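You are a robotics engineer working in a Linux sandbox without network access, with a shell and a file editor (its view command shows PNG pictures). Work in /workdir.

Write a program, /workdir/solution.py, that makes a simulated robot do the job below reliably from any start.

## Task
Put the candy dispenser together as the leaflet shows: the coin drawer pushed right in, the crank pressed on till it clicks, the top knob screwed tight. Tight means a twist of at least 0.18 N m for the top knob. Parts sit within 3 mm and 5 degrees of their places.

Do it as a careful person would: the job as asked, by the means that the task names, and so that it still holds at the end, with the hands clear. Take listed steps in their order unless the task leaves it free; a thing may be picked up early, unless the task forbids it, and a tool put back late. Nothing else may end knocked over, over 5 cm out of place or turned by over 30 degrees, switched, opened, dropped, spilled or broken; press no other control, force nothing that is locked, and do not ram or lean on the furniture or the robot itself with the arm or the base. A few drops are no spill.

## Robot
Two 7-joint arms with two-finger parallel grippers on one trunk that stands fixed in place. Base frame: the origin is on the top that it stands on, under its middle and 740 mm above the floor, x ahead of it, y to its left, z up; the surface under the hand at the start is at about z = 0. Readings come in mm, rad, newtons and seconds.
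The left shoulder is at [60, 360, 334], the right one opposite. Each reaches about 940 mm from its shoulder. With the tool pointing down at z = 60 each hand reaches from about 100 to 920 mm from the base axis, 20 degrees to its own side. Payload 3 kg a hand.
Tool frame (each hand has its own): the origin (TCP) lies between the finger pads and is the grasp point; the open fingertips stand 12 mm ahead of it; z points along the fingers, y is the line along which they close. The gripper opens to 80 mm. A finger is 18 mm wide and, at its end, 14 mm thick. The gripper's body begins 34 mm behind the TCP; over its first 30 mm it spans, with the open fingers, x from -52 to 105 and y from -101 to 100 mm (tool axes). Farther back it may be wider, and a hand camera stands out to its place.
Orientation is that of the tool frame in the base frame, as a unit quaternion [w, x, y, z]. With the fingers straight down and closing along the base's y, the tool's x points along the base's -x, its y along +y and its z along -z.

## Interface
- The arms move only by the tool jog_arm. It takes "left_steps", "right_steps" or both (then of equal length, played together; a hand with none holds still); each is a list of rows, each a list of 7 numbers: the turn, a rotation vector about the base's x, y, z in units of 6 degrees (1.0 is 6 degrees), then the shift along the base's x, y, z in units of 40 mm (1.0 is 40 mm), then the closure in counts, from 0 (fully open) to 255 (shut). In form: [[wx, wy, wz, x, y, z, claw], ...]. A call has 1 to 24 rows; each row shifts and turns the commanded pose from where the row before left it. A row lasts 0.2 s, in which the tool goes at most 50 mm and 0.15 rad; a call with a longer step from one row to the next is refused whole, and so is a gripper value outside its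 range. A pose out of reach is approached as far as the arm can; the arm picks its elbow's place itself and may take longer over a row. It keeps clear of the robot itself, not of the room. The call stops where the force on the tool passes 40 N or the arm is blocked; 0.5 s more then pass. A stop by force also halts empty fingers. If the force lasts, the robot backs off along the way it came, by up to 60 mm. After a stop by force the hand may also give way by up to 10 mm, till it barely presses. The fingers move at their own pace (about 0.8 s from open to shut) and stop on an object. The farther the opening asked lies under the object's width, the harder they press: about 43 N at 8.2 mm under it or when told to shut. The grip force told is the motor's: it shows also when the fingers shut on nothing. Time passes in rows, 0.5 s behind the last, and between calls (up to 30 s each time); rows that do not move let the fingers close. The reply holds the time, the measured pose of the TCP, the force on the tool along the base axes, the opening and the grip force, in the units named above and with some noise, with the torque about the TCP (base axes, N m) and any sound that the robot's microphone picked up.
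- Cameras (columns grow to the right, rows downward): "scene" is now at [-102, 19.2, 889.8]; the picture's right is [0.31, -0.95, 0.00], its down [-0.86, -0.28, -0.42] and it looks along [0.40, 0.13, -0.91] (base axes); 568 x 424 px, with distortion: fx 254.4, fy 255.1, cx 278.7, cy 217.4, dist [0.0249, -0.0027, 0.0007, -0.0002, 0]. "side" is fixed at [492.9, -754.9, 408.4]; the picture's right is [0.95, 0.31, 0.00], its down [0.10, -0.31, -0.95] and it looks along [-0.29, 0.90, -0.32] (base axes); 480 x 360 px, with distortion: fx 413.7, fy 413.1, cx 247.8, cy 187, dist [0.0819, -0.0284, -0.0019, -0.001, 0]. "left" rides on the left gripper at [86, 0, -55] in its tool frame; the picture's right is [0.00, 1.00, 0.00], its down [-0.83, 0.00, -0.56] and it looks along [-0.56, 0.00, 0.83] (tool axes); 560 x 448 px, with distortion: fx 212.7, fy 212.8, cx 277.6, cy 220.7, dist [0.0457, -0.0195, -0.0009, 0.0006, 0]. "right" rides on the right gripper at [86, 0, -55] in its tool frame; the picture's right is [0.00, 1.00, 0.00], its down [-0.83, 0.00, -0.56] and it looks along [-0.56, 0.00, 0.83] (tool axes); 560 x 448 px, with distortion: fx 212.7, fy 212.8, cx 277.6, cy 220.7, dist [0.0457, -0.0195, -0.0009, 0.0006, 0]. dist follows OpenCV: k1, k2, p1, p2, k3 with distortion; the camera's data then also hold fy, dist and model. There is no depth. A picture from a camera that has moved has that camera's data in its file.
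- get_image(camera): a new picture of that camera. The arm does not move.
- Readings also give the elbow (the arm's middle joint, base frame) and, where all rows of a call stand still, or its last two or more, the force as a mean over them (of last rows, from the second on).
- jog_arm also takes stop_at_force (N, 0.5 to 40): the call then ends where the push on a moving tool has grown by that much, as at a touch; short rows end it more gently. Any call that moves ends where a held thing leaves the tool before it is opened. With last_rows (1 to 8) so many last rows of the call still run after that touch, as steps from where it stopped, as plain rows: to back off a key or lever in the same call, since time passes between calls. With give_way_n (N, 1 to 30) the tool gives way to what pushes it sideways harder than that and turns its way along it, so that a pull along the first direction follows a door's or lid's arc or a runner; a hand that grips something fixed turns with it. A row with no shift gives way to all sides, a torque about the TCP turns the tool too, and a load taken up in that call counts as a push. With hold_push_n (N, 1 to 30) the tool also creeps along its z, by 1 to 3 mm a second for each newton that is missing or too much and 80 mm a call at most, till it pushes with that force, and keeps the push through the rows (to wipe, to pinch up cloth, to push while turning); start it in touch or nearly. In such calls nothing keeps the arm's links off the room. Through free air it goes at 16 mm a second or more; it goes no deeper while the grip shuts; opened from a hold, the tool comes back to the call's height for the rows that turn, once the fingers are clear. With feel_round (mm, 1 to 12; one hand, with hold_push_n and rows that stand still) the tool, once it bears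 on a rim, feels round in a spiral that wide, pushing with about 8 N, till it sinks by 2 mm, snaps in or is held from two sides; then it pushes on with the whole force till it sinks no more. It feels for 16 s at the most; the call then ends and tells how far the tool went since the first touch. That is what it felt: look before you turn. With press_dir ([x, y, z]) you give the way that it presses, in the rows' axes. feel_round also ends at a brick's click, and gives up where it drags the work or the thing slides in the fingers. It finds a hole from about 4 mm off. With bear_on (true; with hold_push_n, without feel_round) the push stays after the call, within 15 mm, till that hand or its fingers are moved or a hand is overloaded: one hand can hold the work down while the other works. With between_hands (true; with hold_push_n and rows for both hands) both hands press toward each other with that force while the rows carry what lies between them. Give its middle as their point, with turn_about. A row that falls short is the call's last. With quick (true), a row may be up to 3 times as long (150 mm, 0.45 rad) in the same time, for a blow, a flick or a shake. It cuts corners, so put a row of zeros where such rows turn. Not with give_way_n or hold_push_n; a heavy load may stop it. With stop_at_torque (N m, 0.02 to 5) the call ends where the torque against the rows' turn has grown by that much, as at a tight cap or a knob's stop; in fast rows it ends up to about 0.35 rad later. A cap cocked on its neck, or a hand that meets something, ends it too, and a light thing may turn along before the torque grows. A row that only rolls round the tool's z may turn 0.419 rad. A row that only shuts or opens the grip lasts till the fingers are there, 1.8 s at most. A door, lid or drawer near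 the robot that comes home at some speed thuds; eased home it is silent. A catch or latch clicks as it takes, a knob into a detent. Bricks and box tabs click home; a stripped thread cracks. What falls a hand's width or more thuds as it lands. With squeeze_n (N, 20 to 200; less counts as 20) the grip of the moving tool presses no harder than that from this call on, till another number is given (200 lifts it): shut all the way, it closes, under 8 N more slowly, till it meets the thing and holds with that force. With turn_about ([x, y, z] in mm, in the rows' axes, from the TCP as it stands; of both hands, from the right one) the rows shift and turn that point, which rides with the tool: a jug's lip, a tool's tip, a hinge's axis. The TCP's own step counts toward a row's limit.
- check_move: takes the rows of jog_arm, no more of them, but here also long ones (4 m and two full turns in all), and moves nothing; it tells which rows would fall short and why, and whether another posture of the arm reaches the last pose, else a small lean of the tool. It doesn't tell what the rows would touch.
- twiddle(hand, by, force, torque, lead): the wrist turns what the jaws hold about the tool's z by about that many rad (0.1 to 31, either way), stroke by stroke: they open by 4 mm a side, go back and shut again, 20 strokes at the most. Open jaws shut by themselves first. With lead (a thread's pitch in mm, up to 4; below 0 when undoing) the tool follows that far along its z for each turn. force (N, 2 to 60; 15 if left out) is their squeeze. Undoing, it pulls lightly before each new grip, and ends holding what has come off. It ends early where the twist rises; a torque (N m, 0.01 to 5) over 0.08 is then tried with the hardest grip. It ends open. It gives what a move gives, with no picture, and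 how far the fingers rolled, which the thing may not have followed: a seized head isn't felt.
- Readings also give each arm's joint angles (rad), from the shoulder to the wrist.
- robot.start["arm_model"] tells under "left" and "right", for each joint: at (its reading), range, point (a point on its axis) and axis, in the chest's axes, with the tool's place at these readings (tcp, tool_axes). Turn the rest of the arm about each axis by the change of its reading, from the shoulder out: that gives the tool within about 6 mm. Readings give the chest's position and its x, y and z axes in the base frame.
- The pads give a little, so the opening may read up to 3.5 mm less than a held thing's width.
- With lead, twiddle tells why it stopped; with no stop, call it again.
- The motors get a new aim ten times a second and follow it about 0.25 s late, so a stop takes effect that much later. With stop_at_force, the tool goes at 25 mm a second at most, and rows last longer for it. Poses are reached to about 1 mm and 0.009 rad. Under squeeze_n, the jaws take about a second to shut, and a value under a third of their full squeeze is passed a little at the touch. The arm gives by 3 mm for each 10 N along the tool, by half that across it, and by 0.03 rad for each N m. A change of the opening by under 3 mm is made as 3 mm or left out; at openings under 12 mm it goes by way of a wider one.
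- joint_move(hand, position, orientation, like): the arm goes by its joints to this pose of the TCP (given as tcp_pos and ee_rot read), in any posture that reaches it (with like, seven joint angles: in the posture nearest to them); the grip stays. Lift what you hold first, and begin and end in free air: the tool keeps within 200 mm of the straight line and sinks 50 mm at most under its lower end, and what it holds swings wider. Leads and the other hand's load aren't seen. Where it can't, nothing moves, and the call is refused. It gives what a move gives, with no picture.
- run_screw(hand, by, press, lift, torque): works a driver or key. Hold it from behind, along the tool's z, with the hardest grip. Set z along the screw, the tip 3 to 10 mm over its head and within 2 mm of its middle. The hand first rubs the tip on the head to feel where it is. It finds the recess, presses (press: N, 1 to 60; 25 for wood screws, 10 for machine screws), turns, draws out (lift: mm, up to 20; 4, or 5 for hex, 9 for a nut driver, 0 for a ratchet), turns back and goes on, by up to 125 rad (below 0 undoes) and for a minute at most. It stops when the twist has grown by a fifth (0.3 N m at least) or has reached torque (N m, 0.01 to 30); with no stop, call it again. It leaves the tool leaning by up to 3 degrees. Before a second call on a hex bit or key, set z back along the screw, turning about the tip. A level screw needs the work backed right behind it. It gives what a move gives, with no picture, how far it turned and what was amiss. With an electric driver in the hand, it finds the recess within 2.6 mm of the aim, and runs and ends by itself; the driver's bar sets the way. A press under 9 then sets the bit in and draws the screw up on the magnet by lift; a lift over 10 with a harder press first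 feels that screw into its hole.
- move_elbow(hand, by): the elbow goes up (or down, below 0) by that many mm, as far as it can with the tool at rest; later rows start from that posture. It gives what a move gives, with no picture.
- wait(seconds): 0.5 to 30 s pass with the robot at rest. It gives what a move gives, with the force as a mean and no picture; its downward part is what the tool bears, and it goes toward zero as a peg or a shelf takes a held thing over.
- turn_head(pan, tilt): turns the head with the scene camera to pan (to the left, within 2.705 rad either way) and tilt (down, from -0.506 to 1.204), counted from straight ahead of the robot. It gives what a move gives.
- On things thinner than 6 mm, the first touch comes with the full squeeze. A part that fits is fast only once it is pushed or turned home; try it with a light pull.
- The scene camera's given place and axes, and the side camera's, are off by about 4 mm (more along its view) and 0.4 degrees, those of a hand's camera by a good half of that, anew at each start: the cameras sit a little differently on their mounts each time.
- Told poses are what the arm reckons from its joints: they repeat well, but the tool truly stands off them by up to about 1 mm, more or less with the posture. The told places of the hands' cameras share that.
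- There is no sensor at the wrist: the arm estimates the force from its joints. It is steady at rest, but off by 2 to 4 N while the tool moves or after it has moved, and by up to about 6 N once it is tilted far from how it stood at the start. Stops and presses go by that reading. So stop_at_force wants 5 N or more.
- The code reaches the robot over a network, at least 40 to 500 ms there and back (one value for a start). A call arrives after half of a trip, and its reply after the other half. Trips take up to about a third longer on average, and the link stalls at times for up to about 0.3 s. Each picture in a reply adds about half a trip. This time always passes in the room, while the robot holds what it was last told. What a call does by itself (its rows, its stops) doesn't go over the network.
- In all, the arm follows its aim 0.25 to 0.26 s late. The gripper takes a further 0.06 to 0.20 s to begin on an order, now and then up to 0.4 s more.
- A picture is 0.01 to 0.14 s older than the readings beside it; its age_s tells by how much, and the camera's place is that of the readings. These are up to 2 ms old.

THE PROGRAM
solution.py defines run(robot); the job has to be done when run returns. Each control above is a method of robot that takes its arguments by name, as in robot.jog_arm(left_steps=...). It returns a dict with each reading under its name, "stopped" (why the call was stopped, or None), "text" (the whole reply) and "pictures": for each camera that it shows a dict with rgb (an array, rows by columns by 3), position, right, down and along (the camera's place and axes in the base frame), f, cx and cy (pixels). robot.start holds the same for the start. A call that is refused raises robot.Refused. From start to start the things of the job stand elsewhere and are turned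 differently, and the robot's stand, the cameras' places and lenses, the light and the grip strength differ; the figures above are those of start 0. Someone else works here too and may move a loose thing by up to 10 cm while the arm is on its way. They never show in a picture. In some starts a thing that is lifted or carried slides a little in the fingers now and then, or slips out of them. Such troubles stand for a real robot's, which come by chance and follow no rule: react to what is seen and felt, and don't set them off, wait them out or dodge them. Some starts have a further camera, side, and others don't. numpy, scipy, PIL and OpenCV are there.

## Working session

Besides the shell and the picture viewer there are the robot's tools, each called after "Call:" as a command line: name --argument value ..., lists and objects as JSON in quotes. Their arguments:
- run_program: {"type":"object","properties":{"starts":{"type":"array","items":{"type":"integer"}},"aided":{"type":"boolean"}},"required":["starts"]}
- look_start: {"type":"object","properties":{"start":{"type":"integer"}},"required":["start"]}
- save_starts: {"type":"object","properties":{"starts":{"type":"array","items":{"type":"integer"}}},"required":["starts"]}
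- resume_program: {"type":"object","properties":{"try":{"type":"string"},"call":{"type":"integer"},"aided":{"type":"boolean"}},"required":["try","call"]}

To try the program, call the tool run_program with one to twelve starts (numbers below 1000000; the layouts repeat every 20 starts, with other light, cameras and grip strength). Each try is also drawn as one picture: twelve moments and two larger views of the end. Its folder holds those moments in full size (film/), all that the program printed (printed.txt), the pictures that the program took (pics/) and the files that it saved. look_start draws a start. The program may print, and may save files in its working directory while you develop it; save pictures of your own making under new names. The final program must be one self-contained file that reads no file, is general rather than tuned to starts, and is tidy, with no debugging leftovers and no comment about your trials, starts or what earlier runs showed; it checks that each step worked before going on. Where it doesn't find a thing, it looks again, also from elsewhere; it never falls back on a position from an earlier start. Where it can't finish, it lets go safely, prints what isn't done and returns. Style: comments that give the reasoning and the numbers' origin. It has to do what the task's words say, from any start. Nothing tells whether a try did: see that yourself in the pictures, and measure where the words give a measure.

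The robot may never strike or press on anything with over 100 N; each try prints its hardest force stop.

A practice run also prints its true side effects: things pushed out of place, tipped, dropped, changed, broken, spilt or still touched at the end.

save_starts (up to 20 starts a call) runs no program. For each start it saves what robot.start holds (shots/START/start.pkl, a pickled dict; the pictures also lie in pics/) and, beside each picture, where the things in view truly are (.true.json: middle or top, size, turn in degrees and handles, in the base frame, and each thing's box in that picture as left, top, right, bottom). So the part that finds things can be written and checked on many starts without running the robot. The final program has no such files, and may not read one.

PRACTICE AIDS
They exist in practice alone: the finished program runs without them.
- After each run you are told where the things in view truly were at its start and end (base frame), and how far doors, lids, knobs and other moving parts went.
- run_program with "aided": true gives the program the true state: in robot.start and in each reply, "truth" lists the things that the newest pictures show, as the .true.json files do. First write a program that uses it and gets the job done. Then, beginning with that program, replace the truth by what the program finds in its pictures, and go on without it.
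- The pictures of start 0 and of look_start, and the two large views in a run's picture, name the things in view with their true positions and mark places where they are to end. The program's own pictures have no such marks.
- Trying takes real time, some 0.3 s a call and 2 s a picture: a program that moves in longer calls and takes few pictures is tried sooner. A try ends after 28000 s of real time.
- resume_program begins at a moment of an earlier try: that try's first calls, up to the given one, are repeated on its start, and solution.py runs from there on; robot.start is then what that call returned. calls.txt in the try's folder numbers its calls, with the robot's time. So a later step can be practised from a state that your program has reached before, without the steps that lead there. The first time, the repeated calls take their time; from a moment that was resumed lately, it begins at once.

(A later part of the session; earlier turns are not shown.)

Call:
run_program --starts '[198,199,200,201,202,203,204,205,206,207,208,213]' --aided true

```text
start 198: the program ran to its end; ended at 904 s after 398 calls; force stops 0; side effects: none; picture: runs/090_start198/film.png
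truly, at the start (base frame, mm): candy dispenser base middle [371.0, 12.0, 134.0], turned 161.0 degrees; dispensing wheel middle [180.0, 212.0, 11.0], turned 23.0 degrees; guard plate middle [358.0, -271.0, 9.0], turned -139.0 degrees; globe gasket middle [190.0, 90.0, 5.0], turned -9.0 degrees; dispenser globe middle [370.0, 320.0, 53.0], turned 154.0 degrees; top ring middle [237.0, -116.0, 6.0], turned -84.0 degrees; dispenser dome middle [343.0, 528.0, 14.0], turned 153.0 degrees; coin drawer middle [190.0, 444.0, 11.0], turned -159.0 degrees; dispenser crank middle [391.0, -425.0, 9.0], turned -104.0 degrees; top knob middle [103.0, -187.0, 13.0], turned -70.0 degrees; leaflet middle [583.0, -245.0, 133.0], turned -89.0 degrees
truly, at the end (base frame, mm): candy dispenser base middle [372.0, 10.0, 134.0], turned 134.0 degrees; dispensing wheel middle [371.0, 8.0, 111.0], turned 16.0 degrees; guard plate middle [370.0, 8.0, 131.0], turned 15.0 degrees; globe gasket middle [371.0, 8.0, 127.0], turned -11.0 degrees; dispenser globe middle [370.0, 8.0, 178.0], turned 123.0 degrees; top ring middle [369.0, 8.0, 229.0], turned -70.0 degrees; dispenser dome middle [370.0, 8.0, 245.0], turned 123.0 degrees; coin drawer middle [402.0, 38.0, 20.0], turned 134.0 degrees; dispenser crank middle [422.0, 58.0, 72.0], turned 134.0 degrees; top knob middle [370.0, 8.0, 271.0], turned -44.0 degrees
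The candy dispenser is put together.
 904/138 v67 END

start 199: the program ran to its end; ended at 2198 s after 978 calls; force stops 0; side effects: none; picture: runs/090_start199/film.png
truly, at the start (base frame, mm): candy dispenser base middle [181.0, 135.0, 134.0], turned -29.0 degrees; dispensing wheel middle [187.0, 297.0, 11.0], turned 65.0 degrees; guard plate middle [390.0, -142.0, 9.0], turned 24.0 degrees; globe gasket middle [251.0, -47.0, 5.0], turned -68.0 degrees; dispenser globe middle [371.0, 258.0, 53.0], turned -174.0 degrees; top ring middle [390.0, 117.0, 6.0], turned -148.0 degrees; dispenser dome middle [328.0, 443.0, 14.0], turned -145.0 degrees; coin drawer middle [201.0, 419.0, 11.0], turned 13.0 degrees; dispenser crank middle [77.0, -209.0, 9.0], turned -19.0 degrees; top knob middle [134.0, -88.0, 13.0], turned 179.0 degrees; leaflet middle [576.0, -106.0, 133.0], turned -86.0 degrees
truly, at the end (base frame, mm): candy dispenser base middle [206.0, 98.0, 134.0], turned 7.0 degrees; dispensing wheel middle [205.0, 100.0, 111.0], turned 7.0 degrees; guard plate middle [206.0, 100.0, 131.0], turned 127.0 degrees; globe gasket middle [206.0, 100.0, 127.0], turned -91.0 degrees; dispenser globe middle [205.0, 100.0, 178.0], turned 161.0 degrees; top ring middle [205.0, 100.0, 229.0], turned 174.0 degrees; dispenser dome middle [206.0, 100.0, 245.0], turned 177.0 degrees; coin drawer middle [211.0, 56.0, 20.0], turned 7.0 degrees; dispenser crank middle [215.0, 28.0, 72.0], turned 7.0 degrees; top knob middle [206.0, 100.0, 271.0], turned 52.0 degrees
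 464/156 v28 SETBACK no arm can get there [d02]
 496/167 v29 SETBACK no arm can get there [d05]
 585/191 v33 SETBACK no arm can get there [d07]
 694/218 v41 SETBACK no arm can get there [d09]
 796/251 v47 SETBACK it slipped out of the fingers [d10]
 894/306 v53 SETBACK it slipped out of the fingers [d11]
1899/545 v140 SETBACK its bore missed the rod [d12]
1916/546 v142 SETBACK its bore missed the rod [d13]
The candy dispenser is put together.
2198/551 v149 END

start 200: the program ran to its end; ended at 1002 s after 457 calls; force stops 0; side effects: none; picture: runs/090_start200/film.png
truly, at the start (base frame, mm): candy dispenser base middle [402.0, 7.0, 134.0], turned -79.0 degrees; dispensing wheel middle [105.0, 510.0, 11.0], turned 14.0 degrees; guard plate middle [224.0, -260.0, 9.0], turned -94.0 degrees; globe gasket middle [135.0, 20.0, 5.0], turned -177.0 degrees; dispenser globe middle [439.0, 306.0, 53.0], turned 180.0 degrees; top ring middle [371.0, -134.0, 6.0], turned -91.0 degrees; dispenser dome middle [386.0, 570.0, 14.0], turned 58.0 degrees; coin drawer middle [301.0, 313.0, 11.0], turned -11.0 degrees; dispenser crank middle [285.0, -103.0, 14.0], turned -115.0 degrees; top knob middle [69.0, -169.0, 13.0], turned 148.0 degrees; leaflet middle [593.0, -85.0, 133.0], turned -91.0 degrees
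truly, at the end (base frame, mm): candy dispenser base middle [361.0, 25.0, 134.0], turned -59.0 degrees; dispensing wheel middle [362.0, 26.0, 111.0], turned -60.0 degrees; guard plate middle [362.0, 27.0, 131.0], turned -59.0 degrees; globe gasket middle [363.0, 27.0, 127.0], turned 88.0 degrees; dispenser globe middle [364.0, 28.0, 178.0], turned 151.0 degrees; top ring middle [364.0, 27.0, 229.0], turned -74.0 degrees; dispenser dome middle [363.0, 27.0, 245.0], turned -22.0 degrees; coin drawer middle [326.0, 6.0, 20.0], turned -59.0 degrees; dispenser crank middle [300.0, -10.0, 72.0], turned -59.0 degrees; top knob middle [363.0, 27.0, 271.0], turned 164.0 degrees
 150/ 72 v12 SETBACK the coin drawer has been moved [d01]
The candy dispenser is put together.
1002/142 v76 END

start 201: the program ran to its end; ended at 2869 s after 1179 calls; force stops 0; side effects: none; picture: runs/090_start201/film.png
truly, at the start (base frame, mm): candy dispenser base middle [398.0, 371.0, 134.0], turned -81.0 degrees; dispensing wheel middle [254.0, 275.0, 11.0], turned -144.0 degrees; guard plate middle [75.0, -183.0, 9.0], turned -11.0 degrees; globe gasket middle [139.0, 104.0, 5.0], turned -41.0 degrees; dispenser globe middle [491.0, 203.0, 53.0], turned -100.0 degrees; top ring middle [260.0, -47.0, 6.0], turned 128.0 degrees; dispenser dome middle [367.0, 620.0, 14.0], turned -140.0 degrees; coin drawer middle [129.0, 558.0, 11.0], turned 108.0 degrees; dispenser crank middle [308.0, -328.0, 9.0], turned 31.0 degrees; top knob middle [416.0, -130.0, 13.0], turned -111.0 degrees; leaflet middle [594.0, -120.0, 133.0], turned -90.0 degrees
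truly, at the end (base frame, mm): candy dispenser base middle [409.0, 349.0, 134.0], turned 149.0 degrees; dispensing wheel middle [531.0, 209.0, 11.0], turned 121.0 degrees; guard plate middle [290.0, 120.0, 9.0], turned 0.0 degrees; globe gasket middle [410.0, 30.0, 5.0], turned -146.0 degrees; dispenser globe middle [381.0, -271.0, 53.0], turned 94.0 degrees; top ring middle [409.0, 150.0, 6.0], turned -114.0 degrees; dispenser dome middle [367.0, 620.0, 14.0], turned -140.0 degrees; coin drawer middle [430.0, 383.0, 20.0], turned 149.0 degrees; dispenser crank middle [240.0, -47.0, 9.0], turned -46.0 degrees; top knob middle [416.0, -130.0, 13.0], turned -111.0 degrees; leaflet middle [594.0, -120.0, 133.0], turned -90.0 degrees
 298/ 90 v26 SETBACK it did not go into its slot [d01]
 398/103 v35 SETBACK it slipped out of the fingers [d02]
 511/151 v41 SETBACK it slipped out of the fingers [d03]
 777/249 v54 SETBACK it slipped out of the fingers [d04]
 915/296 v64 SETBACK no arm can get there [d05]
1185/420 v83 SETBACK no arm can get there [d06]
1388/527 v100 SETBACK no arm can get there [d07]
1714/663 v122 SETBACK the jaws did not shut on it [d08]
1962/810 v140 SETBACK no arm can get there [d09]
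2119/860 v147 SETBACK the jaws did not shut on it [d10]
2359/1004 v164 SETBACK no arm can get there [d11]
2565/1109 v180 SETBACK no arm can get there [d12]
2869/1221 v193 SETBACK no arm can get there [d13]
Not done: putting on the crank, putting on the dispensing wheel, lining up the dispensing wheel, putting on the guard plate, lining up the guard plate, putting on the globe gasket, putting on the globe, putting on the top ring, putting on the dome, putting on the top knob, tightening the knob. It failed because no arm can get there.
2869/1221 v193 END

start 202: the program ran to its end; ended at 1001 s after 426 calls; force stops 0; side effects: none; picture: runs/090_start202/film.png
truly, at the start (base frame, mm): candy dispenser base middle [221.0, 138.0, 134.0], turned 24.0 degrees; dispensing wheel middle [211.0, 299.0, 11.0], turned 98.0 degrees; guard plate middle [63.0, -184.0, 9.0], turned -179.0 degrees; globe gasket middle [184.0, -17.0, 5.0], turned 113.0 degrees; dispenser globe middle [479.0, 302.0, 53.0], turned -159.0 degrees; top ring middle [393.0, 1.0, 6.0], turned -62.0 degrees; dispenser dome middle [453.0, 538.0, 14.0], turned -121.0 degrees; coin drawer middle [237.0, 600.0, 11.0], turned 103.0 degrees; dispenser crank middle [345.0, -187.0, 9.0], turned 75.0 degrees; top knob middle [293.0, 9.0, 13.0], turned -34.0 degrees; leaflet middle [592.0, -123.0, 133.0], turned -89.0 degrees
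truly, at the end (base frame, mm): candy dispenser base middle [364.0, 152.0, 134.0], turned -91.0 degrees; dispensing wheel middle [366.0, 152.0, 111.0], turned 30.0 degrees; guard plate middle [366.0, 152.0, 131.0], turned 151.0 degrees; globe gasket middle [366.0, 152.0, 127.0], turned 123.0 degrees; dispenser globe middle [366.0, 152.0, 178.0], turned -160.0 degrees; top ring middle [366.0, 153.0, 229.0], turned -49.0 degrees; dispenser dome middle [366.0, 152.0, 245.0], turned -152.0 degrees; coin drawer middle [324.0, 152.0, 20.0], turned -91.0 degrees; dispenser crank middle [294.0, 153.0, 72.0], turned -91.0 degrees; top knob middle [366.0, 152.0, 271.0], turned -32.0 degrees
The candy dispenser is put together.
1000/121 v71 END

start 203: the program ran to its end; ended at 1405 s after 592 calls; force stops 0; side effects: none; picture: runs/090_start203/film.png
truly, at the start (base frame, mm): candy dispenser base middle [202.0, 175.0, 134.0], turned 30.0 degrees; dispensing wheel middle [200.0, 322.0, 11.0], turned 5.0 degrees; guard plate middle [371.0, 90.0, 9.0], turned -128.0 degrees; globe gasket middle [147.0, 20.0, 5.0], turned -13.0 degrees; dispenser globe middle [463.0, 273.0, 53.0], turned -91.0 degrees; top ring middle [337.0, -142.0, 6.0], turned 37.0 degrees; dispenser dome middle [406.0, 436.0, 14.0], turned 154.0 degrees; coin drawer middle [164.0, 571.0, 11.0], turned 47.0 degrees; dispenser crank middle [75.0, -180.0, 9.0], turned 104.0 degrees; top knob middle [190.0, -196.0, 13.0], turned -113.0 degrees; leaflet middle [548.0, -196.0, 133.0], turned -91.0 degrees
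truly, at the end (base frame, mm): candy dispenser base middle [259.0, 178.0, 134.0], turned -2.0 degrees; dispensing wheel middle [259.0, 180.0, 111.0], turned -120.0 degrees; guard plate middle [259.0, 181.0, 131.0], turned -123.0 degrees; globe gasket middle [259.0, 181.0, 127.0], turned 5.0 degrees; dispenser globe middle [258.0, 181.0, 178.0], turned -1.0 degrees; top ring middle [259.0, 180.0, 229.0], turned 46.0 degrees; dispenser dome middle [259.0, 180.0, 245.0], turned 2.0 degrees; coin drawer middle [256.0, 138.0, 20.0], turned -2.0 degrees; dispenser crank middle [256.0, 108.0, 72.0], turned -2.0 degrees; top knob middle [259.0, 180.0, 271.0], turned -25.0 degrees
 726/114 v62 SETBACK it slid in the fingers [d01]
 753/116 v64 SETBACK it stopped short of its seat [d02]
 757/117 v64 SETBACK it slipped out of the fingers [d03]
 914/143 v77 SETBACK it slipped out of the fingers [d04]
 997/150 v84 SETBACK it slipped out of the fingers [d05]
The candy dispenser is put together.
1404/161 v101 END

start 204: the program ran to its end; ended at 1272 s after 514 calls; force stops 0; side effects: none; picture: runs/090_start204/film.png
truly, at the start (base frame, mm): candy dispenser base middle [160.0, -149.0, 134.0], turned 34.0 degrees; dispensing wheel middle [238.0, 32.0, 11.0], turned 132.0 degrees; guard plate middle [354.0, -512.0, 9.0], turned 179.0 degrees; globe gasket middle [210.0, -329.0, 5.0], turned 95.0 degrees; dispenser globe middle [459.0, 7.0, 53.0], turned 1.0 degrees; top ring middle [398.0, -381.0, 6.0], turned 2.0 degrees; dispenser dome middle [497.0, 208.0, 14.0], turned 88.0 degrees; coin drawer middle [177.0, 244.0, 11.0], turned 37.0 degrees; dispenser crank middle [167.0, -604.0, 9.0], turned 148.0 degrees; top knob middle [109.0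, -455.0, 13.0], turned -147.0 degrees; leaflet middle [594.0, -420.0, 133.0], turned -90.0 degrees
truly, at the end (base frame, mm): candy dispenser base middle [156.0, -149.0, 134.0], turned 89.0 degrees; dispensing wheel middle [153.0, -150.0, 111.0], turned 88.0 degrees; guard plate middle [153.0, -150.0, 131.0], turned -31.0 degrees; globe gasket middle [154.0, -150.0, 127.0], turned 68.0 degrees; dispenser globe middle [155.0, -151.0, 178.0], turned 91.0 degrees; top ring middle [155.0, -150.0, 229.0], turned -12.0 degrees; dispenser dome middle [154.0, -150.0, 245.0], turned -98.0 degrees; coin drawer middle [196.0, -150.0, 20.0], turned 89.0 degrees; dispenser crank middle [225.0, -150.0, 72.0], turned 89.0 degrees; top knob middle [153.0, -149.0, 271.0], turned -45.0 degrees
 764/132 v57 SETBACK it slipped out of the fingers [d01]
 923/144 v72 SETBACK it slid in the fingers [d02]
The candy dispenser is put together.
1272/156 v84 END

start 205: the program ran to its end; ended at 1126 s after 515 calls; force stops 0; side effects: none; picture: runs/090_start205/film.png
truly, at the start (base frame, mm): candy dispenser base middle [302.0, 28.0, 134.0], turned -24.0 degrees; dispensing wheel middle [97.0, 105.0, 11.0], turned -101.0 degrees; guard plate middle [286.0, -437.0, 9.0], turned -114.0 degrees; globe gasket middle [325.0, -132.0, 5.0], turned -140.0 degrees; dispenser globe middle [464.0, 212.0, 53.0], turned 140.0 degrees; top ring middle [489.0, -39.0, 6.0], turned -17.0 degrees; dispenser dome middle [436.0, 397.0, 14.0], turned -107.0 degrees; coin drawer middle [211.0, 248.0, 11.0], turned 21.0 degrees; dispenser crank middle [242.0, -267.0, 9.0], turned -56.0 degrees; top knob middle [108.0, -211.0, 13.0], turned -69.0 degrees; leaflet middle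 [522.0, -364.0, 133.0], turned -92.0 degrees
truly, at the end (base frame, mm): candy dispenser base middle [207.0, 1.0, 134.0], turned 102.0 degrees; dispensing wheel middle [205.0, 0.0, 111.0], turned -16.0 degrees; guard plate middle [205.0, 0.0, 131.0], turned -137.0 degrees; globe gasket middle [205.0, -1.0, 127.0], turned -142.0 degrees; dispenser globe middle [205.0, -1.0, 178.0], turned 108.0 degrees; top ring middle [205.0, 0.0, 229.0], turned 57.0 degrees; dispenser dome middle [205.0, 0.0, 245.0], turned -170.0 degrees; coin drawer middle [247.0, 10.0, 20.0], turned 102.0 degrees; dispenser crank middle [276.0, 16.0, 72.0], turned 102.0 degrees; top knob middle [205.0, 0.0, 271.0], turned -16.0 degrees
 146/ 94 v9 SETBACK it is not where it was [d01]
 382/125 v26 SETBACK no arm can get there [d05]
 428/135 v27 SETBACK no arm can get there [d09]
The candy dispenser is put together.
1126/196 v80 END

start 206: the program ran to its end; ended at 991 s after 421 calls; force stops 0; side effects: none; picture: runs/090_start206/film.png
truly, at the start (base frame, mm): candy dispenser base middle [330.0, -1.0, 134.0], turned 1.0 degrees; dispensing wheel middle [141.0, -73.0, 11.0], turned 64.0 degrees; guard plate middle [298.0, -438.0, 9.0], turned 171.0 degrees; globe gasket middle [384.0, -301.0, 5.0], turned -19.0 degrees; dispenser globe middle [199.0, 156.0, 53.0], turned 155.0 degrees; top ring middle [476.0, 19.0, 6.0], turned 19.0 degrees; dispenser dome middle [418.0, 368.0, 14.0], turned -49.0 degrees; coin drawer middle [198.0, 449.0, 11.0], turned -158.0 degrees; dispenser crank middle [226.0, -242.0, 9.0], turned 22.0 degrees; top knob middle [230.0, -135.0, 13.0], turned -139.0 degrees; leaflet middle [566.0, -272.0, 133.0], turned -88.0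 degrees
truly, at the end (base frame, mm): candy dispenser base middle [327.0, 3.0, 134.0], turned -11.0 degrees; dispensing wheel middle [327.0, 5.0, 111.0], turned 109.0 degrees; guard plate middle [328.0, 5.0, 131.0], turned -131.0 degrees; globe gasket middle [328.0, 5.0, 127.0], turned 20.0 degrees; dispenser globe middle [328.0, 6.0, 178.0], turned 136.0 degrees; top ring middle [327.0, 5.0, 229.0], turned -21.0 degrees; dispenser dome middle [327.0, 5.0, 245.0], turned -75.0 degrees; coin drawer middle [320.0, -37.0, 20.0], turned -11.0 degrees; dispenser crank middle [313.0, -66.0, 72.0], turned -11.0 degrees; top knob middle [328.0, 5.0, 271.0], turned 178.0 degrees
 303/ 88 v20 SETBACK no arm can get there [d01]
 303/ 88 v20 SETBACK no arm can get there [d02]
The candy dispenser is put together.
 991/124 v69 END

start 207: the program ran to its end; ended at 1595 s after 793 calls; force stops 1, the hardest at 41 N; side effects: none; picture: runs/090_start207/film.png
truly, at the start (base frame, mm): candy dispenser base middle [313.0, -169.0, 134.0], turned 76.0 degrees; dispensing wheel middle [78.0, -129.0, 11.0], turned -65.0 degrees; guard plate middle [355.0, -518.0, 9.0], turned -57.0 degrees; globe gasket middle [196.0, -416.0, 5.0], turned -74.0 degrees; dispenser globe middle [382.0, 42.0, 53.0], turned 80.0 degrees; top ring middle [391.0, -366.0, 6.0], turned 107.0 degrees; dispenser dome middle [477.0, 248.0, 14.0], turned 26.0 degrees; coin drawer middle [199.0, 167.0, 11.0], turned -103.0 degrees; dispenser crank middle [303.0, -417.0, 9.0], turned 113.0 degrees; top knob middle [258.0, -296.0, 13.0], turned 117.0 degrees; leaflet middle [597.0, -429.0, 133.0], turned -90.0 degrees
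truly, at the end (base frame, mm): candy dispenser base middle [234.0, -128.0, 134.0], turned 46.0 degrees; dispensing wheel middle [78.0, -129.0, 11.0], turned -65.0 degrees; guard plate middle [355.0, -518.0, 9.0], turned -57.0 degrees; globe gasket middle [196.0, -416.0, 5.0], turned -74.0 degrees; dispenser globe middle [382.0, 42.0, 53.0], turned 80.0 degrees; top ring middle [391.0, -366.0, 6.0], turned 107.0 degrees; dispenser dome middle [477.0, 248.0, 14.0], turned 26.0 degrees; coin drawer middle [264.0, -155.0, 20.0], turned 46.0 degrees; dispenser crank middle [285.0, -176.0, 72.0], turned -134.0 degrees; top knob middle [258.0, -296.0, 13.0], turned 117.0 degrees
  79/ 58 v5 SETBACK the left hand did not get where it was sent [d01]
 212/123 v13 SETBACK the coin drawer has been moved [d02]
 238/128 v14 SETBACK no arm can get there [d05]
 336/179 v19 SETBACK no arm can get there [d07]
 640/263 v44 SETBACK it slipped out of the fingers [d08]
 731/317 v51 SETBACK the globe has been moved [d09]
 946/373 v63 SETBACK no arm can get there [d12]
 975/380 v64 SETBACK no arm can get there [d15]
1061/396 v68 SETBACK no arm can get there [d20]
1137/417 v76 SETBACK no arm can get there [d23]
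1193/434 v80 SETBACK no arm can get there [d24]
1255/453 v84 SETBACK no arm can get there [d26]
1320/474 v92 SETBACK no arm can get there [d27]
1362/494 v96 SETBACK no arm can get there [d28]
1421/516 v100 SETBACK no arm can get there [d29]
1487/537 v108 SETBACK no arm can get there [d30]
1528/555 v112 SETBACK no arm can get there [d31]
1595/573 v116 SETBACK no arm can get there [d32]
Not done: putting on the dispensing wheel, lining up the dispensing wheel, putting on the guard plate, lining up the guard plate, putting on the globe gasket, putting on the globe, putting on the top ring, putting on the dome, putting on the top knob, tightening the knob. It failed because no arm can get there.
1595/573 v116 END

start 208: the program ran to its end; ended at 1527 s after 680 calls; force stops 0; side effects: none; picture: runs/090_start208/film.png
truly, at the start (base frame, mm): candy dispenser base middle [288.0, 150.0, 134.0], turned -90.0 degrees; dispensing wheel middle [159.0, 229.0, 11.0], turned -12.0 degrees; guard plate middle [404.0, -152.0, 9.0], turned -30.0 degrees; globe gasket middle [198.0, -17.0, 5.0], turned -136.0 degrees; dispenser globe middle [511.0, 252.0, 53.0], turned -9.0 degrees; top ring middle [255.0, -204.0, 6.0], turned -141.0 degrees; dispenser dome middle [380.0, 444.0, 14.0], turned -1.0 degrees; coin drawer middle [216.0, 386.0, 11.0], turned 10.0 degrees; dispenser crank middle [125.0, -216.0, 9.0], turned 80.0 degrees; top knob middle [343.0, 30.0, 13.0], turned -163.0 degrees; leaflet middle [583.0, -102.0, 133.0], turned -89.0 degrees
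truly, at the end (base frame, mm): candy dispenser base middle [336.0, 155.0, 134.0], turned -3.0 degrees; dispensing wheel middle [336.0, 158.0, 111.0], turned -3.0 degrees; guard plate middle [336.0, 157.0, 131.0], turned 117.0 degrees; globe gasket middle [337.0, 158.0, 127.0], turned -107.0 degrees; dispenser globe middle [337.0, 159.0, 178.0], turned 63.0 degrees; top ring middle [337.0, 158.0, 229.0], turned -6.0 degrees; dispenser dome middle [336.0, 158.0, 245.0], turned -24.0 degrees; coin drawer middle [333.0, 115.0, 20.0], turned -3.0 degrees; dispenser crank middle [333.0, 85.0, 72.0], turned -3.0 degrees; top knob middle [336.0, 158.0, 271.0], turned -179.0 degrees
 257/116 v16 SETBACK it slipped out of the fingers [d01]
 451/181 v32 SETBACK it slipped out of the fingers [d02]
 564/226 v38 SETBACK it slipped out of the fingers [d03]
 752/271 v48 SETBACK it slid in the fingers [d04]
 866/277 v55 SETBACK it slid in the fingers [d05]
1092/292 v82 SETBACK it slipped out of the fingers [d06]
The candy dispenser is put together.
1527/307 v105 END

start 213: the program ran to its end; ended at 1068 s after 460 calls; force stops 0; side effects: none; picture: runs/090_start213/film.png
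truly, at the start (base frame, mm): candy dispenser base middle [193.0, -54.0, 134.0], turned -58.0 degrees; dispensing wheel middle [122.0, 109.0, 11.0], turned 165.0 degrees; guard plate middle [359.0, -116.0, 9.0], turned 60.0 degrees; globe gasket middle [218.0, -291.0, 5.0], turned -86.0 degrees; dispenser globe middle [412.0, 59.0, 53.0], turned 60.0 degrees; top ring middle [408.0, -506.0, 6.0], turned -74.0 degrees; dispenser dome middle [412.0, 323.0, 14.0], turned -1.0 degrees; coin drawer middle [278.0, 323.0, 11.0], turned -155.0 degrees; dispenser crank middle [368.0, -278.0, 9.0], turned 77.0 degrees; top knob middle [310.0, -264.0, 13.0], turned 56.0 degrees; leaflet middle [588.0, -308.0, 133.0], turned -90.0 degrees
truly, at the end (base frame, mm): candy dispenser base middle [211.0, -23.0, 134.0], turned 43.0 degrees; dispensing wheel middle [210.0, -22.0, 111.0], turned 164.0 degrees; guard plate middle [210.0, -21.0, 131.0], turned 163.0 degrees; globe gasket middle [210.0, -20.0, 127.0], turned -135.0 degrees; dispenser globe middle [210.0, -19.0, 178.0], turned 42.0 degrees; top ring middle [210.0, -20.0, 229.0], turned 14.0 degrees; dispenser dome middle [210.0, -21.0, 245.0], turned -70.0 degrees; coin drawer middle [238.0, -53.0, 20.0], turned 43.0 degrees; dispenser crank middle [259.0, -74.0, 72.0], turned 43.0 degrees; top knob middle [210.0, -21.0, 271.0], turned 36.0 degrees
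The candy dispenser is put together.
1068/150 v73 END
```

```bash
cd /workdir
grep -v " find " runs/090_start207/log.txt | cut -c1-330 | sed -n '1,200p' | grep -v "base 0\.\|front \[" | head -70
```

```text
   0/  0 v0 STEP looking over the table
  23/ 26 v4 STEP placing the base
  23/ 26 v4 here inf
  23/ 47 v4 station [ 360. -150.] 30 [] 0.30 inf
  23/ 47 v4 station [ 310. -125.] 120 [] 0.20 inf
  23/ 57 v4 station [ 235. -125.] -45 [] 0.40 4.60
  79/ 58 v5    > stopped in row 13 (left hand): the force on the tool passed its limit at 41 N (the readings are from after the stop); the commanded pose is now the measured one
  79/ 58 v5 SETBACK the left hand did not get where it was sent [d01]
 111/ 71 v8 here inf
 111/100 v8 station [ 235. -125.] -45 [] 0.10 4.20
 189/116 v11 here 4.05
 189/116 v11 STEP putting on the coin drawer
 207/122 v11 take drawer right lean -14 cost 2.39
 212/123 v13 lying drawer 0.05 161 | true-est [ 60.7 -32.7  -0. ] yaw 2
 212/123 v13 SETBACK the coin drawer has been moved [d02]
 236/128 v14    > check right [230.3 132.3  16.9] head -10 lean 45 [ 0.7 -0.1  0.8  2.2 -0.8  1.2 -1.1] right hand would fall short: row 3, 4 (row 3: the arm would meet the other arm; short by 229.0 mm and 0.0 rad; another posture of the arm reaches the last pose)
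 236/128 v14 barred right [230.3 132.3  16.9] [ 0.6 -0.1  0.8  2.2 -0.8  1.2 -1.1] [d03]
 238/128 v14    > check right [230.3 132.3  16.9] head -10 lean 45 [ 1.2 -0.   0.2  2.2 -0.8  1.2 -1.1] right hand would fall short: row 3, 4 (row 3: the arm would meet the other arm; short by 232.0 mm and 0.0 rad; another posture of the arm reaches the last pose)
 238/128 v14 barred right [230.3 132.3  16.9] [ 1.2 -0.   0.2  2.2 -0.8  1.2 -1.1] [d04]
 238/128 v14 SETBACK no arm can get there [d05]
 296/178 v19 hollow False [np.float32(0.15891875), np.float32(0.17165852), np.float32(0.073490605), np.float32(0.08604482)]
 296/178 v19 hollow False [np.float32(0.15205938), np.float32(0.13355139), np.float32(0.078621596), np.float32(0.059142675)]
 296/178 v19 hollow True [np.float32(0.16642751), np.float32(0.13970777), np.float32(0.07610833), np.float32(0.06035203)]
 296/178 v19 hollow True [np.float32(0.16615699), np.float32(0.1384543), np.float32(0.078247495), np.float32(0.06209617)]
 296/178 v19 hollow False [np.float32(0.15205938), np.float32(0.13351773), np.float32(0.07824878), np.float32(0.059142675)]
 296/178 v19 hollow False [np.float32(0.15205938), np.float32(0.1322087), np.float32(0.078208245), np.float32(0.059142675)]
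 296/178 v19 hollow False [np.float32(0.15204245), np.float32(0.13336836), np.float32(0.07800904), np.float32(0.058977988)]
 296/178 v19 hollow False [np.float32(0.15181564), np.float32(0.13368204), np.float32(0.08023487), np.float32(0.058905)]
 296/178 v19 hollow False [np.float32(0.15140454), np.float32(0.13078058), np.float32(0.07740592), np.float32(0.05892745)]
 296/178 v19 hollow False [np.float32(0.15201083), np.float32(0.13404766), np.float32(0.08021282), np.float32(0.05876471)]
 296/178 v19 hollow False [np.float32(0.15140454), np.float32(0.13095906), np.float32(0.07619452), np.float32(0.05902267)]
 296/178 v19 hollow False [np.float32(0.152009), np.float32(0.13440545), np.float32(0.08033386), np.float32(0.05938746)]
 296/178 v19 hollow False [np.float32(0.15247893), np.float32(0.13275468), np.float32(0.07846246), np.float32(0.059383143)]
 296/178 v19 hollow False [np.float32(0.15151936), np.float32(0.13095906), np.float32(0.07765001), np.float32(0.05902267)]
 296/178 v19 hollow False [np.float32(0.15140454), np.float32(0.13115849), np.float32(0.07765001), np.float32(0.0590006)]
 296/178 v19 hollow False [np.float32(0.15214713), np.float32(0.13357058), np.float32(0.08033386), np.float32(0.05893811)]
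 296/178 v19 hollow False [np.float32(0.15247893), np.float32(0.13275166), np.float32(0.07846246), np.float32(0.059383143)]
 296/178 v19 hollow False [np.float32(0.151106), np.float32(0.13100459), np.float32(0.07534922), np.float32(0.058779977)]
 296/178 v19 hollow False [np.float32(0.15122432), np.float32(0.13459942), np.float32(0.08202028), np.float32(0.058940854)]
 296/178 v19 hollow False [np.float32(0.15290502), np.float32(0.13290575), np.float32(0.07148165), np.float32(0.057988156)]
 296/178 v19 hollow False [np.float32(0.15152143), np.float32(0.13880122), np.float32(0.0825982), np.float32(0.05930497)]
 296/178 v19 fallen drawer 4 0.65 [(0.69, 0), (0.68, 180), (0.68, 0), (0.67, 180), (0.67, 0)]
 296/178 v19 lies drawer 0 0 | true-est [ 0.8  0.3 -0. ] yaw 1
 336/179 v19    > check right [228.7 135.2  16.9] head -10 lean 45 [ 1.5 -0.  -0.   2.2 -0.8  1.2 -1.1] right hand would fall short: row 3, 4 (row 3: the arm would meet the other arm; short by 237.0 mm and 0.0 rad; another posture of the arm reaches the last pose)
 336/179 v19 barred right [228.7 135.2  16.9] [ 1.6 -0.  -0.1  2.2 -0.8  1.2 -1.1] [d06]
 336/179 v19 SETBACK no arm can get there [d07]
 414/240 v28 hollow False [np.float32(0.09486221), np.float32(0.101338506), np.float32(0.15524054), np.float32(0.082221664)]
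 414/240 v28 hollow True [np.float32(0.1150866), np.float32(0.10753742), np.float32(0.09356816), np.float32(0.06595854)]
 414/240 v28 hollow True [np.float32(0.1184062), np.float32(0.10677614), np.float32(0.09328757), np.float32(0.06617113)]
 414/240 v28 hollow False [np.float32(0.10673925), np.float32(0.09998043), np.float32(0.09277912), np.float32(0.07401795)]
 414/240 v28 hollow False [np.float32(0.106891744), np.float32(0.100261286), np.float32(0.09088956), np.float32(0.0739868)]
 414/240 v28 hollow False [np.float32(0.106055595), np.float32(0.09932801), np.float32(0.0903797), np.float32(0.07365056)]
 414/240 v28 hollow False [np.float32(0.107652895), np.float32(0.10028956), np.float32(0.092626765), np.float32(0.0716924)]
 414/240 v28 hollow False [np.float32(0.109237775), np.float32(0.10078715), np.float32(0.09244594), np.float32(0.06871073)]
 414/240 v28 hollow False [np.float32(0.1076526), np.float32(0.0982323), np.float32(0.09176171), np.float32(0.07217721)]
 414/240 v28 hollow False [np.float32(0.10599072), np.float32(0.097794056), np.float32(0.090316325), np.float32(0.07422056)]
 414/240 v28 hollow False [np.float32(0.10784532), np.float32(0.100301474), np.float32(0.09177451), np.float32(0.07165849)]
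 414/240 v28 hollow False [np.float32(0.107647896), np.float32(0.09991554), np.float32(0.091746494), np.float32(0.07220757)]
 414/240 v28 hollow False [np.float32(0.10939084), np.float32(0.10130129), np.float32(0.092559285), np.float32(0.071963295)]
 414/240 v28 hollow False [np.float32(0.107685514), np.float32(0.10024082), np.float32(0.09345176), np.float32(0.07220757)]
 414/240 v28 hollow False [np.float32(0.11111387), np.float32(0.10389028), np.float32(0.09070493), np.float32(0.068740554)]
 414/240 v28 hollow False [np.float32(0.111802), np.float32(0.104754195), np.float32(0.09081875), np.float32(0.068129234)]
 414/240 v28 hollow False [np.float32(0.10835616), np.float32(0.10082614), np.float32(0.09265905), np.float32(0.07186556)]
 414/240 v28 hollow False [np.float32(0.10008763), np.float32(0.09967008), np.float32(0.08774916), np.float32(0.07586847)]
 414/240 v28 hollow False [np.float32(0.096626624), np.float32(0.09852951), np.float32(0.08501047), np.float32(0.076620676)]
 414/240 v28 hollow False [np.float32(0.11092363), np.float32(0.10864181), np.float32(0.0920386), np.float32(0.068915054)]
 414/240 v28 hollow False [np.float32(0.09335882), np.float32(0.08973946), np.float32(0.07433362), np.float32(0.07442314)]
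 414/240 v28 fallen drawer 4 0.48 [(0.66, 180), (0.65, 180), (0.64, 0), (0.63, 0), (0.62, 0), (0.61, 0)]
 414/240 v28 lies drawer 0 0 | true-est [ 0.7  0.  -0. ] yaw -1
 452/247 v28 take drawer right lean 0 cost 2.48
```

```bash
cd /workdir && cat src/75_plans.py src/77_station.py
```

```text
# ---------------------------------------------------------------------------
# Choosing the arm, the grip and, where need be, a better place for a part
# ---------------------------------------------------------------------------

def grouped(grips):
    """The grips that come with the same opening, so that they can be planned together."""
    return [[grip for grip in grips if grip.opening == opening] for opening in {grip.opening for grip in grips}]


def pick_plans(rig, name, frame, grips, arms=None, sunk=0.0):
    """Plans that come down on the part at `frame`, the best first. Each tells its grip.

    To lay a part down, the fingers may be `sunk` mm too low: it then drops by that much.
    """
    twins = [pose()] if name == "crank" else PARTS[name].twins
    if name in THREADED and is_overturned(name, frame):   # a grip on the rim is as good anywhere
        twins = spins(24)
    found = []
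    for group in grouped(grips):
        offers = [(way, grip) for grip in group for twin in twins
                  for way in pick_ways(name, frame @ twin, inverse(grip.tool))
                  if finger_height(way[-1], grip.opening) > -sunk]
        for plan in rig.plans([way for way, _ in offers], arms, gap=group[0].opening, load=NO_LOAD,
                              blocks=rig.blocks((name,))):
            plan.grip = offers[plan.index][1]
            plan.cost += plan.grip.cost + max(-finger_height(plan.way[-1], plan.grip.opening), 0.0)
            found.append(plan)
    return sorted(found, key=lambda plan: plan.cost)


def grasping_plans(rig, name, enough=0.0):
    """Plans that get hold of the part in any way. Further leans are tried till one costs less than `enough`."""
    frame, found = rig.places[name], []
    for leans in ((0,), (-27, -14, 15, 30, 42, 51), (-32, -21, -7, 7, 22, 36, 46)):
        found += pick_plans(rig, name, frame, fetching_grips(name, frame, leans))
        if found and min(plan.cost for plan in found) < (enough if len(leans) == 1 else 4.0):
            break
    return sorted(found, key=lambda plan: plan.cost)


def holding_plans(rig, work, base):
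    """Plans for the other arm to take the rod while the arm of `work` is on the last stretch of its way."""
    worker = work.arm.balls(work.path[-3:])
    ways = [[overhead(tool @ pose(-60.0 * UP)), tool @ pose(-60.0 * UP), tool]
            for tool in rod_tools(base, (-25, 0, 30))]
    return work.arm.other.plans(ways, ROD_OPENING, NO_LOAD, rig.blocks(("base", "crank")), worker,
                                rig.base_blocks(base))


def seat_plans(rig, name, base, held, width, arms=None):
    """Plans that bring the part, held at `held`, to its seat. Each tells how the part is turned there."""
    twins = PARTS[name].twins
    found = rig.plans([seat_way(name, base, twin, held) for twin in twins], arms, gap=width + 16.0,
                      load=load_balls(name, held), blocks=rig.blocks((name, "base")), tall=rig.base_blocks(base))
    for plan in found:
        plan.twin = twins[plan.index]
    if name == "crank":
        found = [plan for arm in rig.arms for plan in [plan for plan in found if plan.arm is arm][:3]]
        for plan in found:
            plan.cost += min((hold.cost for hold in holding_plans(rig, plan, base)), default=math.inf)
        found = sorted((plan for plan in found if plan.cost < math.inf), key=lambda plan: plan.cost)
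    return found


def seating_costs(rig, name, frame, base):
    """What it costs to seat the part, for each pair of an arm and a grip that can do it."""
    costs = {}
    for grip in seating_grips(name, frame):
        for plan in seat_plans(rig, name, base, inverse(grip.tool), grip.width)[::-1]:
            costs[plan.arm, grip] = plan.cost
    return costs


def direct_plans(rig, name, frame, costs):
    """Plans that pick the part up at `frame` such that it can be seated without a change of grip."""
    found = []
    for arm in rig.arms:
        for plan in pick_plans(rig, name, frame, [grip for user, grip in costs if user is arm], [arm]):
            plan.cost += costs[arm, plan.grip]
            found.append(plan)
    return sorted(found, key=lambda plan: plan.cost)


def forecourt(base):
    """The room that the hand and the wrist need before the base's front."""
    return block(base, (150, 150), 0, 30.0, (210, 0))


def free_spots(rig, name, near, base, reserved=()):
    """Places with room round them, within easy reach, not far off and well within the table's edge, the best first."""
    spots = np.array([(x, y, 0.0) for x in range(170, 620, 30) for y in range(-540, 541, 30)])
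    spots = spots[rig.on_table(spots, 90.0)]
    blocks = rig.blocks((name,)) + rig.fixed + list(reserved) + [forecourt(base)] * ("crank" not in rig.built)
    size = np.max(np.linalg.norm(PARTS[name].balls[:, :2], axis=1) + PARTS[name].balls[:, 3])
    for_part = room_left(spots[:, None] + 5 * UP, np.array([size]), blocks)
    for_hand = room_left(spots[:, None] + 90 * UP, np.zeros(1), blocks, enough=190.0)
    reach = np.min([np.linalg.norm((spots - arm.chain.points[1])[:, :2], axis=1) for arm in rig.arms], 0)
    merit = (np.minimum(for_part, 50.0) + 0.6 * np.minimum(for_hand, 190.0) - 0.5 * np.maximum(400.0 - reach, 0.0)
             + 0.3 * np.minimum(depth_within(rig.table, spots), 220.0)
             - 0.08 * np.linalg.norm(spots[:, :2] - near[:2], axis=1))
    chosen = []
    for k in np.argsort(-merit):
        if for_part[k] > 18.0 and all(np.linalg.norm(spots[k] - spot) > 65.0 for spot in chosen):
            chosen.append(spots[k])
    return chosen[:14]


def turns_on_table(name, frame, spot):
    """The poses in which the part can be laid down at that spot: as it lies now but turned, or else more upright.

    The hand can turn a thing by some 80 degrees between two places on the table. So the globe and the knob go from
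    their tops to their sides first; and the small parts, let go 4 mm up and leaning a little, settle by themselves.
    A flat part can be turned further and stood on its edge: from under 77 degrees, it falls on its underside.
    """
    headings = np.arange(6) * 60 * DEG
    if not is_askew(name, frame):
        return [shifted(twin @ resting(frame), spot) for twin in spins(12 if name in ("drawer", "crank") else 1)]
    if is_overturned(name, frame):
        rise = (14.0 if name in DISCS else 4.0) * UP   # what the hand needs to clear the table
        return [shifted(grounded(name, spot, spin(heading) @ turn(-71 * DEG * ASIDE)), rise) for heading in headings]
    if name == "globe":
        return [pose(spot)] + [tipped_globe(spot, heading, tilt * DEG) for heading in headings for tilt in (63, 84)]
    if name == "knob":
        slant = turn((105 if tilt_of(frame) > 135 * DEG else 18) * DEG * ASIDE)
        return ([shifted(grounded(name, spot, spin(heading) @ slant), 4.0 * UP) for heading in headings]
                + [shifted(twin @ resting(frame), spot) for twin in spins(4)])
    if name == "crank":
        rest = shifted(PATTERNS[name][0].rest, 4.0 * UP)
        return [pose(spot, spin(heading)) @ rest @ twin for heading in headings for twin in PARTS[name].twins]
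    return turns_on_table(name, pose(), spot)


def fetch_plans(rig, name, base, reserved):
    """Plans that pick the part up to lay it where a direct plan works, or at least better. Each tells that pose."""
    frame, picks, askew = rig.places[name], {}, is_askew(name, rig.places[name])
    costs = seating_costs(rig, name, PATTERNS[name][0].rest if askew else frame, base)
    for plan in grasping_plans(rig, name) if costs or askew else []:
        picks.setdefault((plan.arm, plan.grip), plan)
    picks = [plan for arm in rig.arms
             for plan in [plan for plan in picks.values() if plan.arm is arm][:12 if askew else 4]]
    found = []
    for tried, spot in enumerate(free_spots(rig, name, frame[:3, 3], base, reserved) if picks else []):
        for goal in turns_on_table(name, frame, spot):
            if name == "globe" and is_askew(name, goal):   # from there it has yet to be stood up by its neck
                onward = [6.0 + tilt_of(goal) + plan.cost
                          for plan in pick_plans(rig, name, goal, round_grips(name, (42,)))]
            elif is_askew(name, goal) or not costs:   # it is only being righted, or brought to where it can be
                onward = [6.0 * (askew and lie_alike(name, goal, frame))]
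            else:
                onward = [plan.cost for plan in direct_plans(rig, name, goal, costs)]
            for pick in picks if onward else []:
                for plan in pick_plans(rig, name, goal, [pick.grip], [pick.arm], 4.0)[:1]:
                    option = Plan(pick.arm, pick.index, pick.way, pick.path, pick.cost + plan.cost + onward[0])
                    option.grip, option.goal = pick.grip, goal
                    found.append(option)
        enough = min(pick.cost for pick in picks) + 1.0 + 0.7 * tried
        if found and (tried > 4 or min(plan.cost for plan in found) < enough):
            break
    return sorted(found, key=lambda plan: plan.cost)


# ---------------------------------------------------------------------------
# Where the base is worked on
# ---------------------------------------------------------------------------

BASE_RADIUS = 80.0   # to its corners
BASE_LIFT = 8.0      # it is carried so low that a slip does no harm


class Station:
    """A pose for the base, and the parts that must be moved out of the way first."""

    def __init__(self, frame, hindering, cost):
        self.frame, self.hindering, self.cost = frame, hindering, cost

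    def reserved(self, rig):
        """The room that the base needs there and on its way."""
        way = [between(rig.places["base"], self.frame, share) for share in np.linspace(0.0, 1.0, 8)]
        return [block(frame, radius=BASE_RADIUS + 10.0, top=30.0) for frame in way] + rig.base_blocks(self.frame)


def picking_cost(rig, name):
    """What it costs to get hold of the part at all. Mostly an upright hand will do."""
    return min((plan.cost for plan in grasping_plans(rig, name, enough=1.5)), default=math.inf)


def working_cost(rig, base, hindering=()):
    """How awkward the work is with the base at that pose; infinite if some of it cannot be done."""
    present, cost = rig.places, 0.0
    rig.places = {name: frame for name, frame in present.items() if name not in hindering} | {"base": base}
    try:
        # The gasket goes deepest down the rod and the globe is the bulkiest: where they can be seated, all can.
        for name in ("drawer", "crank", "gasket", "globe"):
            if name in present and cost < math.inf:
                cost += min(seating_costs(rig, name, present[name], base).values(), default=math.inf)
        for name, frame in rig.places.items():
            if name in PARTS and apart(frame, base)[0] < 230.0 and cost < math.inf:
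                cost += 0.3 * picking_cost(rig, name)
    finally:
        rig.places = present
    return cost


def stations(rig):
    """Stations at which a hand can get before the base's front, the most promising first."""
    present = rig.places["base"][:3, 3]
    spots = np.array([present] + [(x, y, 0.0) for x in range(210, 600, 25) for y in range(-500, 501, 25)])
    spots = spots[rig.on_table(spots, 130.0) & (np.linalg.norm(spots - present, axis=1) < 420.0)]
    ways = present + np.linspace(0.0, 1.0, 16)[:, None] * (spots[:, None] - present)
    frames = np.array([[shifted(twin, spot) for twin in spins(24)] for spot in spots])
    held = inverse(seating_grips("drawer", None)[0].tool)
    tools, load = frames @ route("drawer")[1] @ inverse(held), load_balls("drawer", held)

    def in_the_way(blocks, of_hand=True):
        room = room_left(ways[:, :, None], np.array([BASE_RADIUS]), blocks)
        # The base may stand close to a thing where it is, so long as it moves away from it.
        blocked = (room < np.minimum(room[:, :1] - 1.0, 10.0)).any(1) | (room[:, -1] < 15.0)
        return blocked[:, None] | (of_hand & (rig.arms[0].hand_room(tools, 32.0, load, blocks) < 8.0))

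    fixed = rig.blocks(("base", *PARTS))
    costs = np.where(in_the_way(fixed + rig.fixed) | ~rig.on_table(tools[..., :3, 3], 20.0), math.inf,
                     np.linalg.norm(spots - present, axis=1)[:, None] / 200.0)
    hinders = {name: in_the_way(rig.blocks_of(name), name != "drawer") for name in rig.places if name in PARTS}
    for name, hindered in hinders.items():   # the globe is best left alone: it is bulky, and rolls
        costs[hindered] += (6.0 if name == "globe" else 2.0) + 0.3 * picking_cost(rig, name)
    order = [k for k in zip(*np.unravel_index(np.argsort(costs, None), costs.shape)) if costs[k] < math.inf]
    found = {}
    for first in range(0, len(order), 300):
        batch = order[first:first + 300]
        if len(found) > 60 and costs[batch[0]] > sorted(found.values())[30]:
            break
        for plan in rig.plans([[tools[k]] for k in batch], gap=32.0, load=load, blocks=fixed):
            found.setdefault(batch[plan.index], costs[batch[plan.index]] + 3.0 * plan.cost)
    return [Station(frames[k], [name for name in hinders if hinders[name][k]], costs[k])
            for k in sorted(found, key=found.get)]


def carrying_plans(rig, goal):
    """Plans that take the base by its rod and set it down at `goal`."""
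    present, ways = rig.places["base"], []
    for tool in rod_tools(present, (0,)):
        end = goal @ inverse(present) @ tool
        ways.append([overhead(tool), tool, shifted(tool, BASE_LIFT * UP), shifted(end, BASE_LIFT * UP),
                     end, overhead(end)])
    return rig.plans(ways, gap=ROD_OPENING, load=NO_LOAD, blocks=rig.blocks(("base",)))


def best_station(rig, content):
    """The best station; None if the work costs less than `content` where the base is, or nothing is better."""
    least, best, tried = working_cost(rig, rig.places["base"]), None, []
    log("here", least)  #DBG
    for station in stations(rig) if least > content else []:
        if any(np.all(np.less(apart(station.frame, other), (40.0, 0.3))) for other in tried):
            continue
        tried.append(station.frame)
        plans = carrying_plans(rig, station.frame)
        cost = station.cost + plans[0].cost + working_cost(rig, station.frame, station.hindering) if plans else math.inf
        log("station", station.frame[:2, 3], round(bearing(station.frame[:3, 0]) / DEG), station.hindering, round(station.cost, 1), round(cost, 1))  #DBG
        if cost + 1.0 < least:
            least, best = cost + 1.0, station
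        if least < 5.0 + 0.6 * len(tried):
            break
    if least == math.inf:
        raise Trouble("there is no place for the base at which the hands can work")
    return best
```

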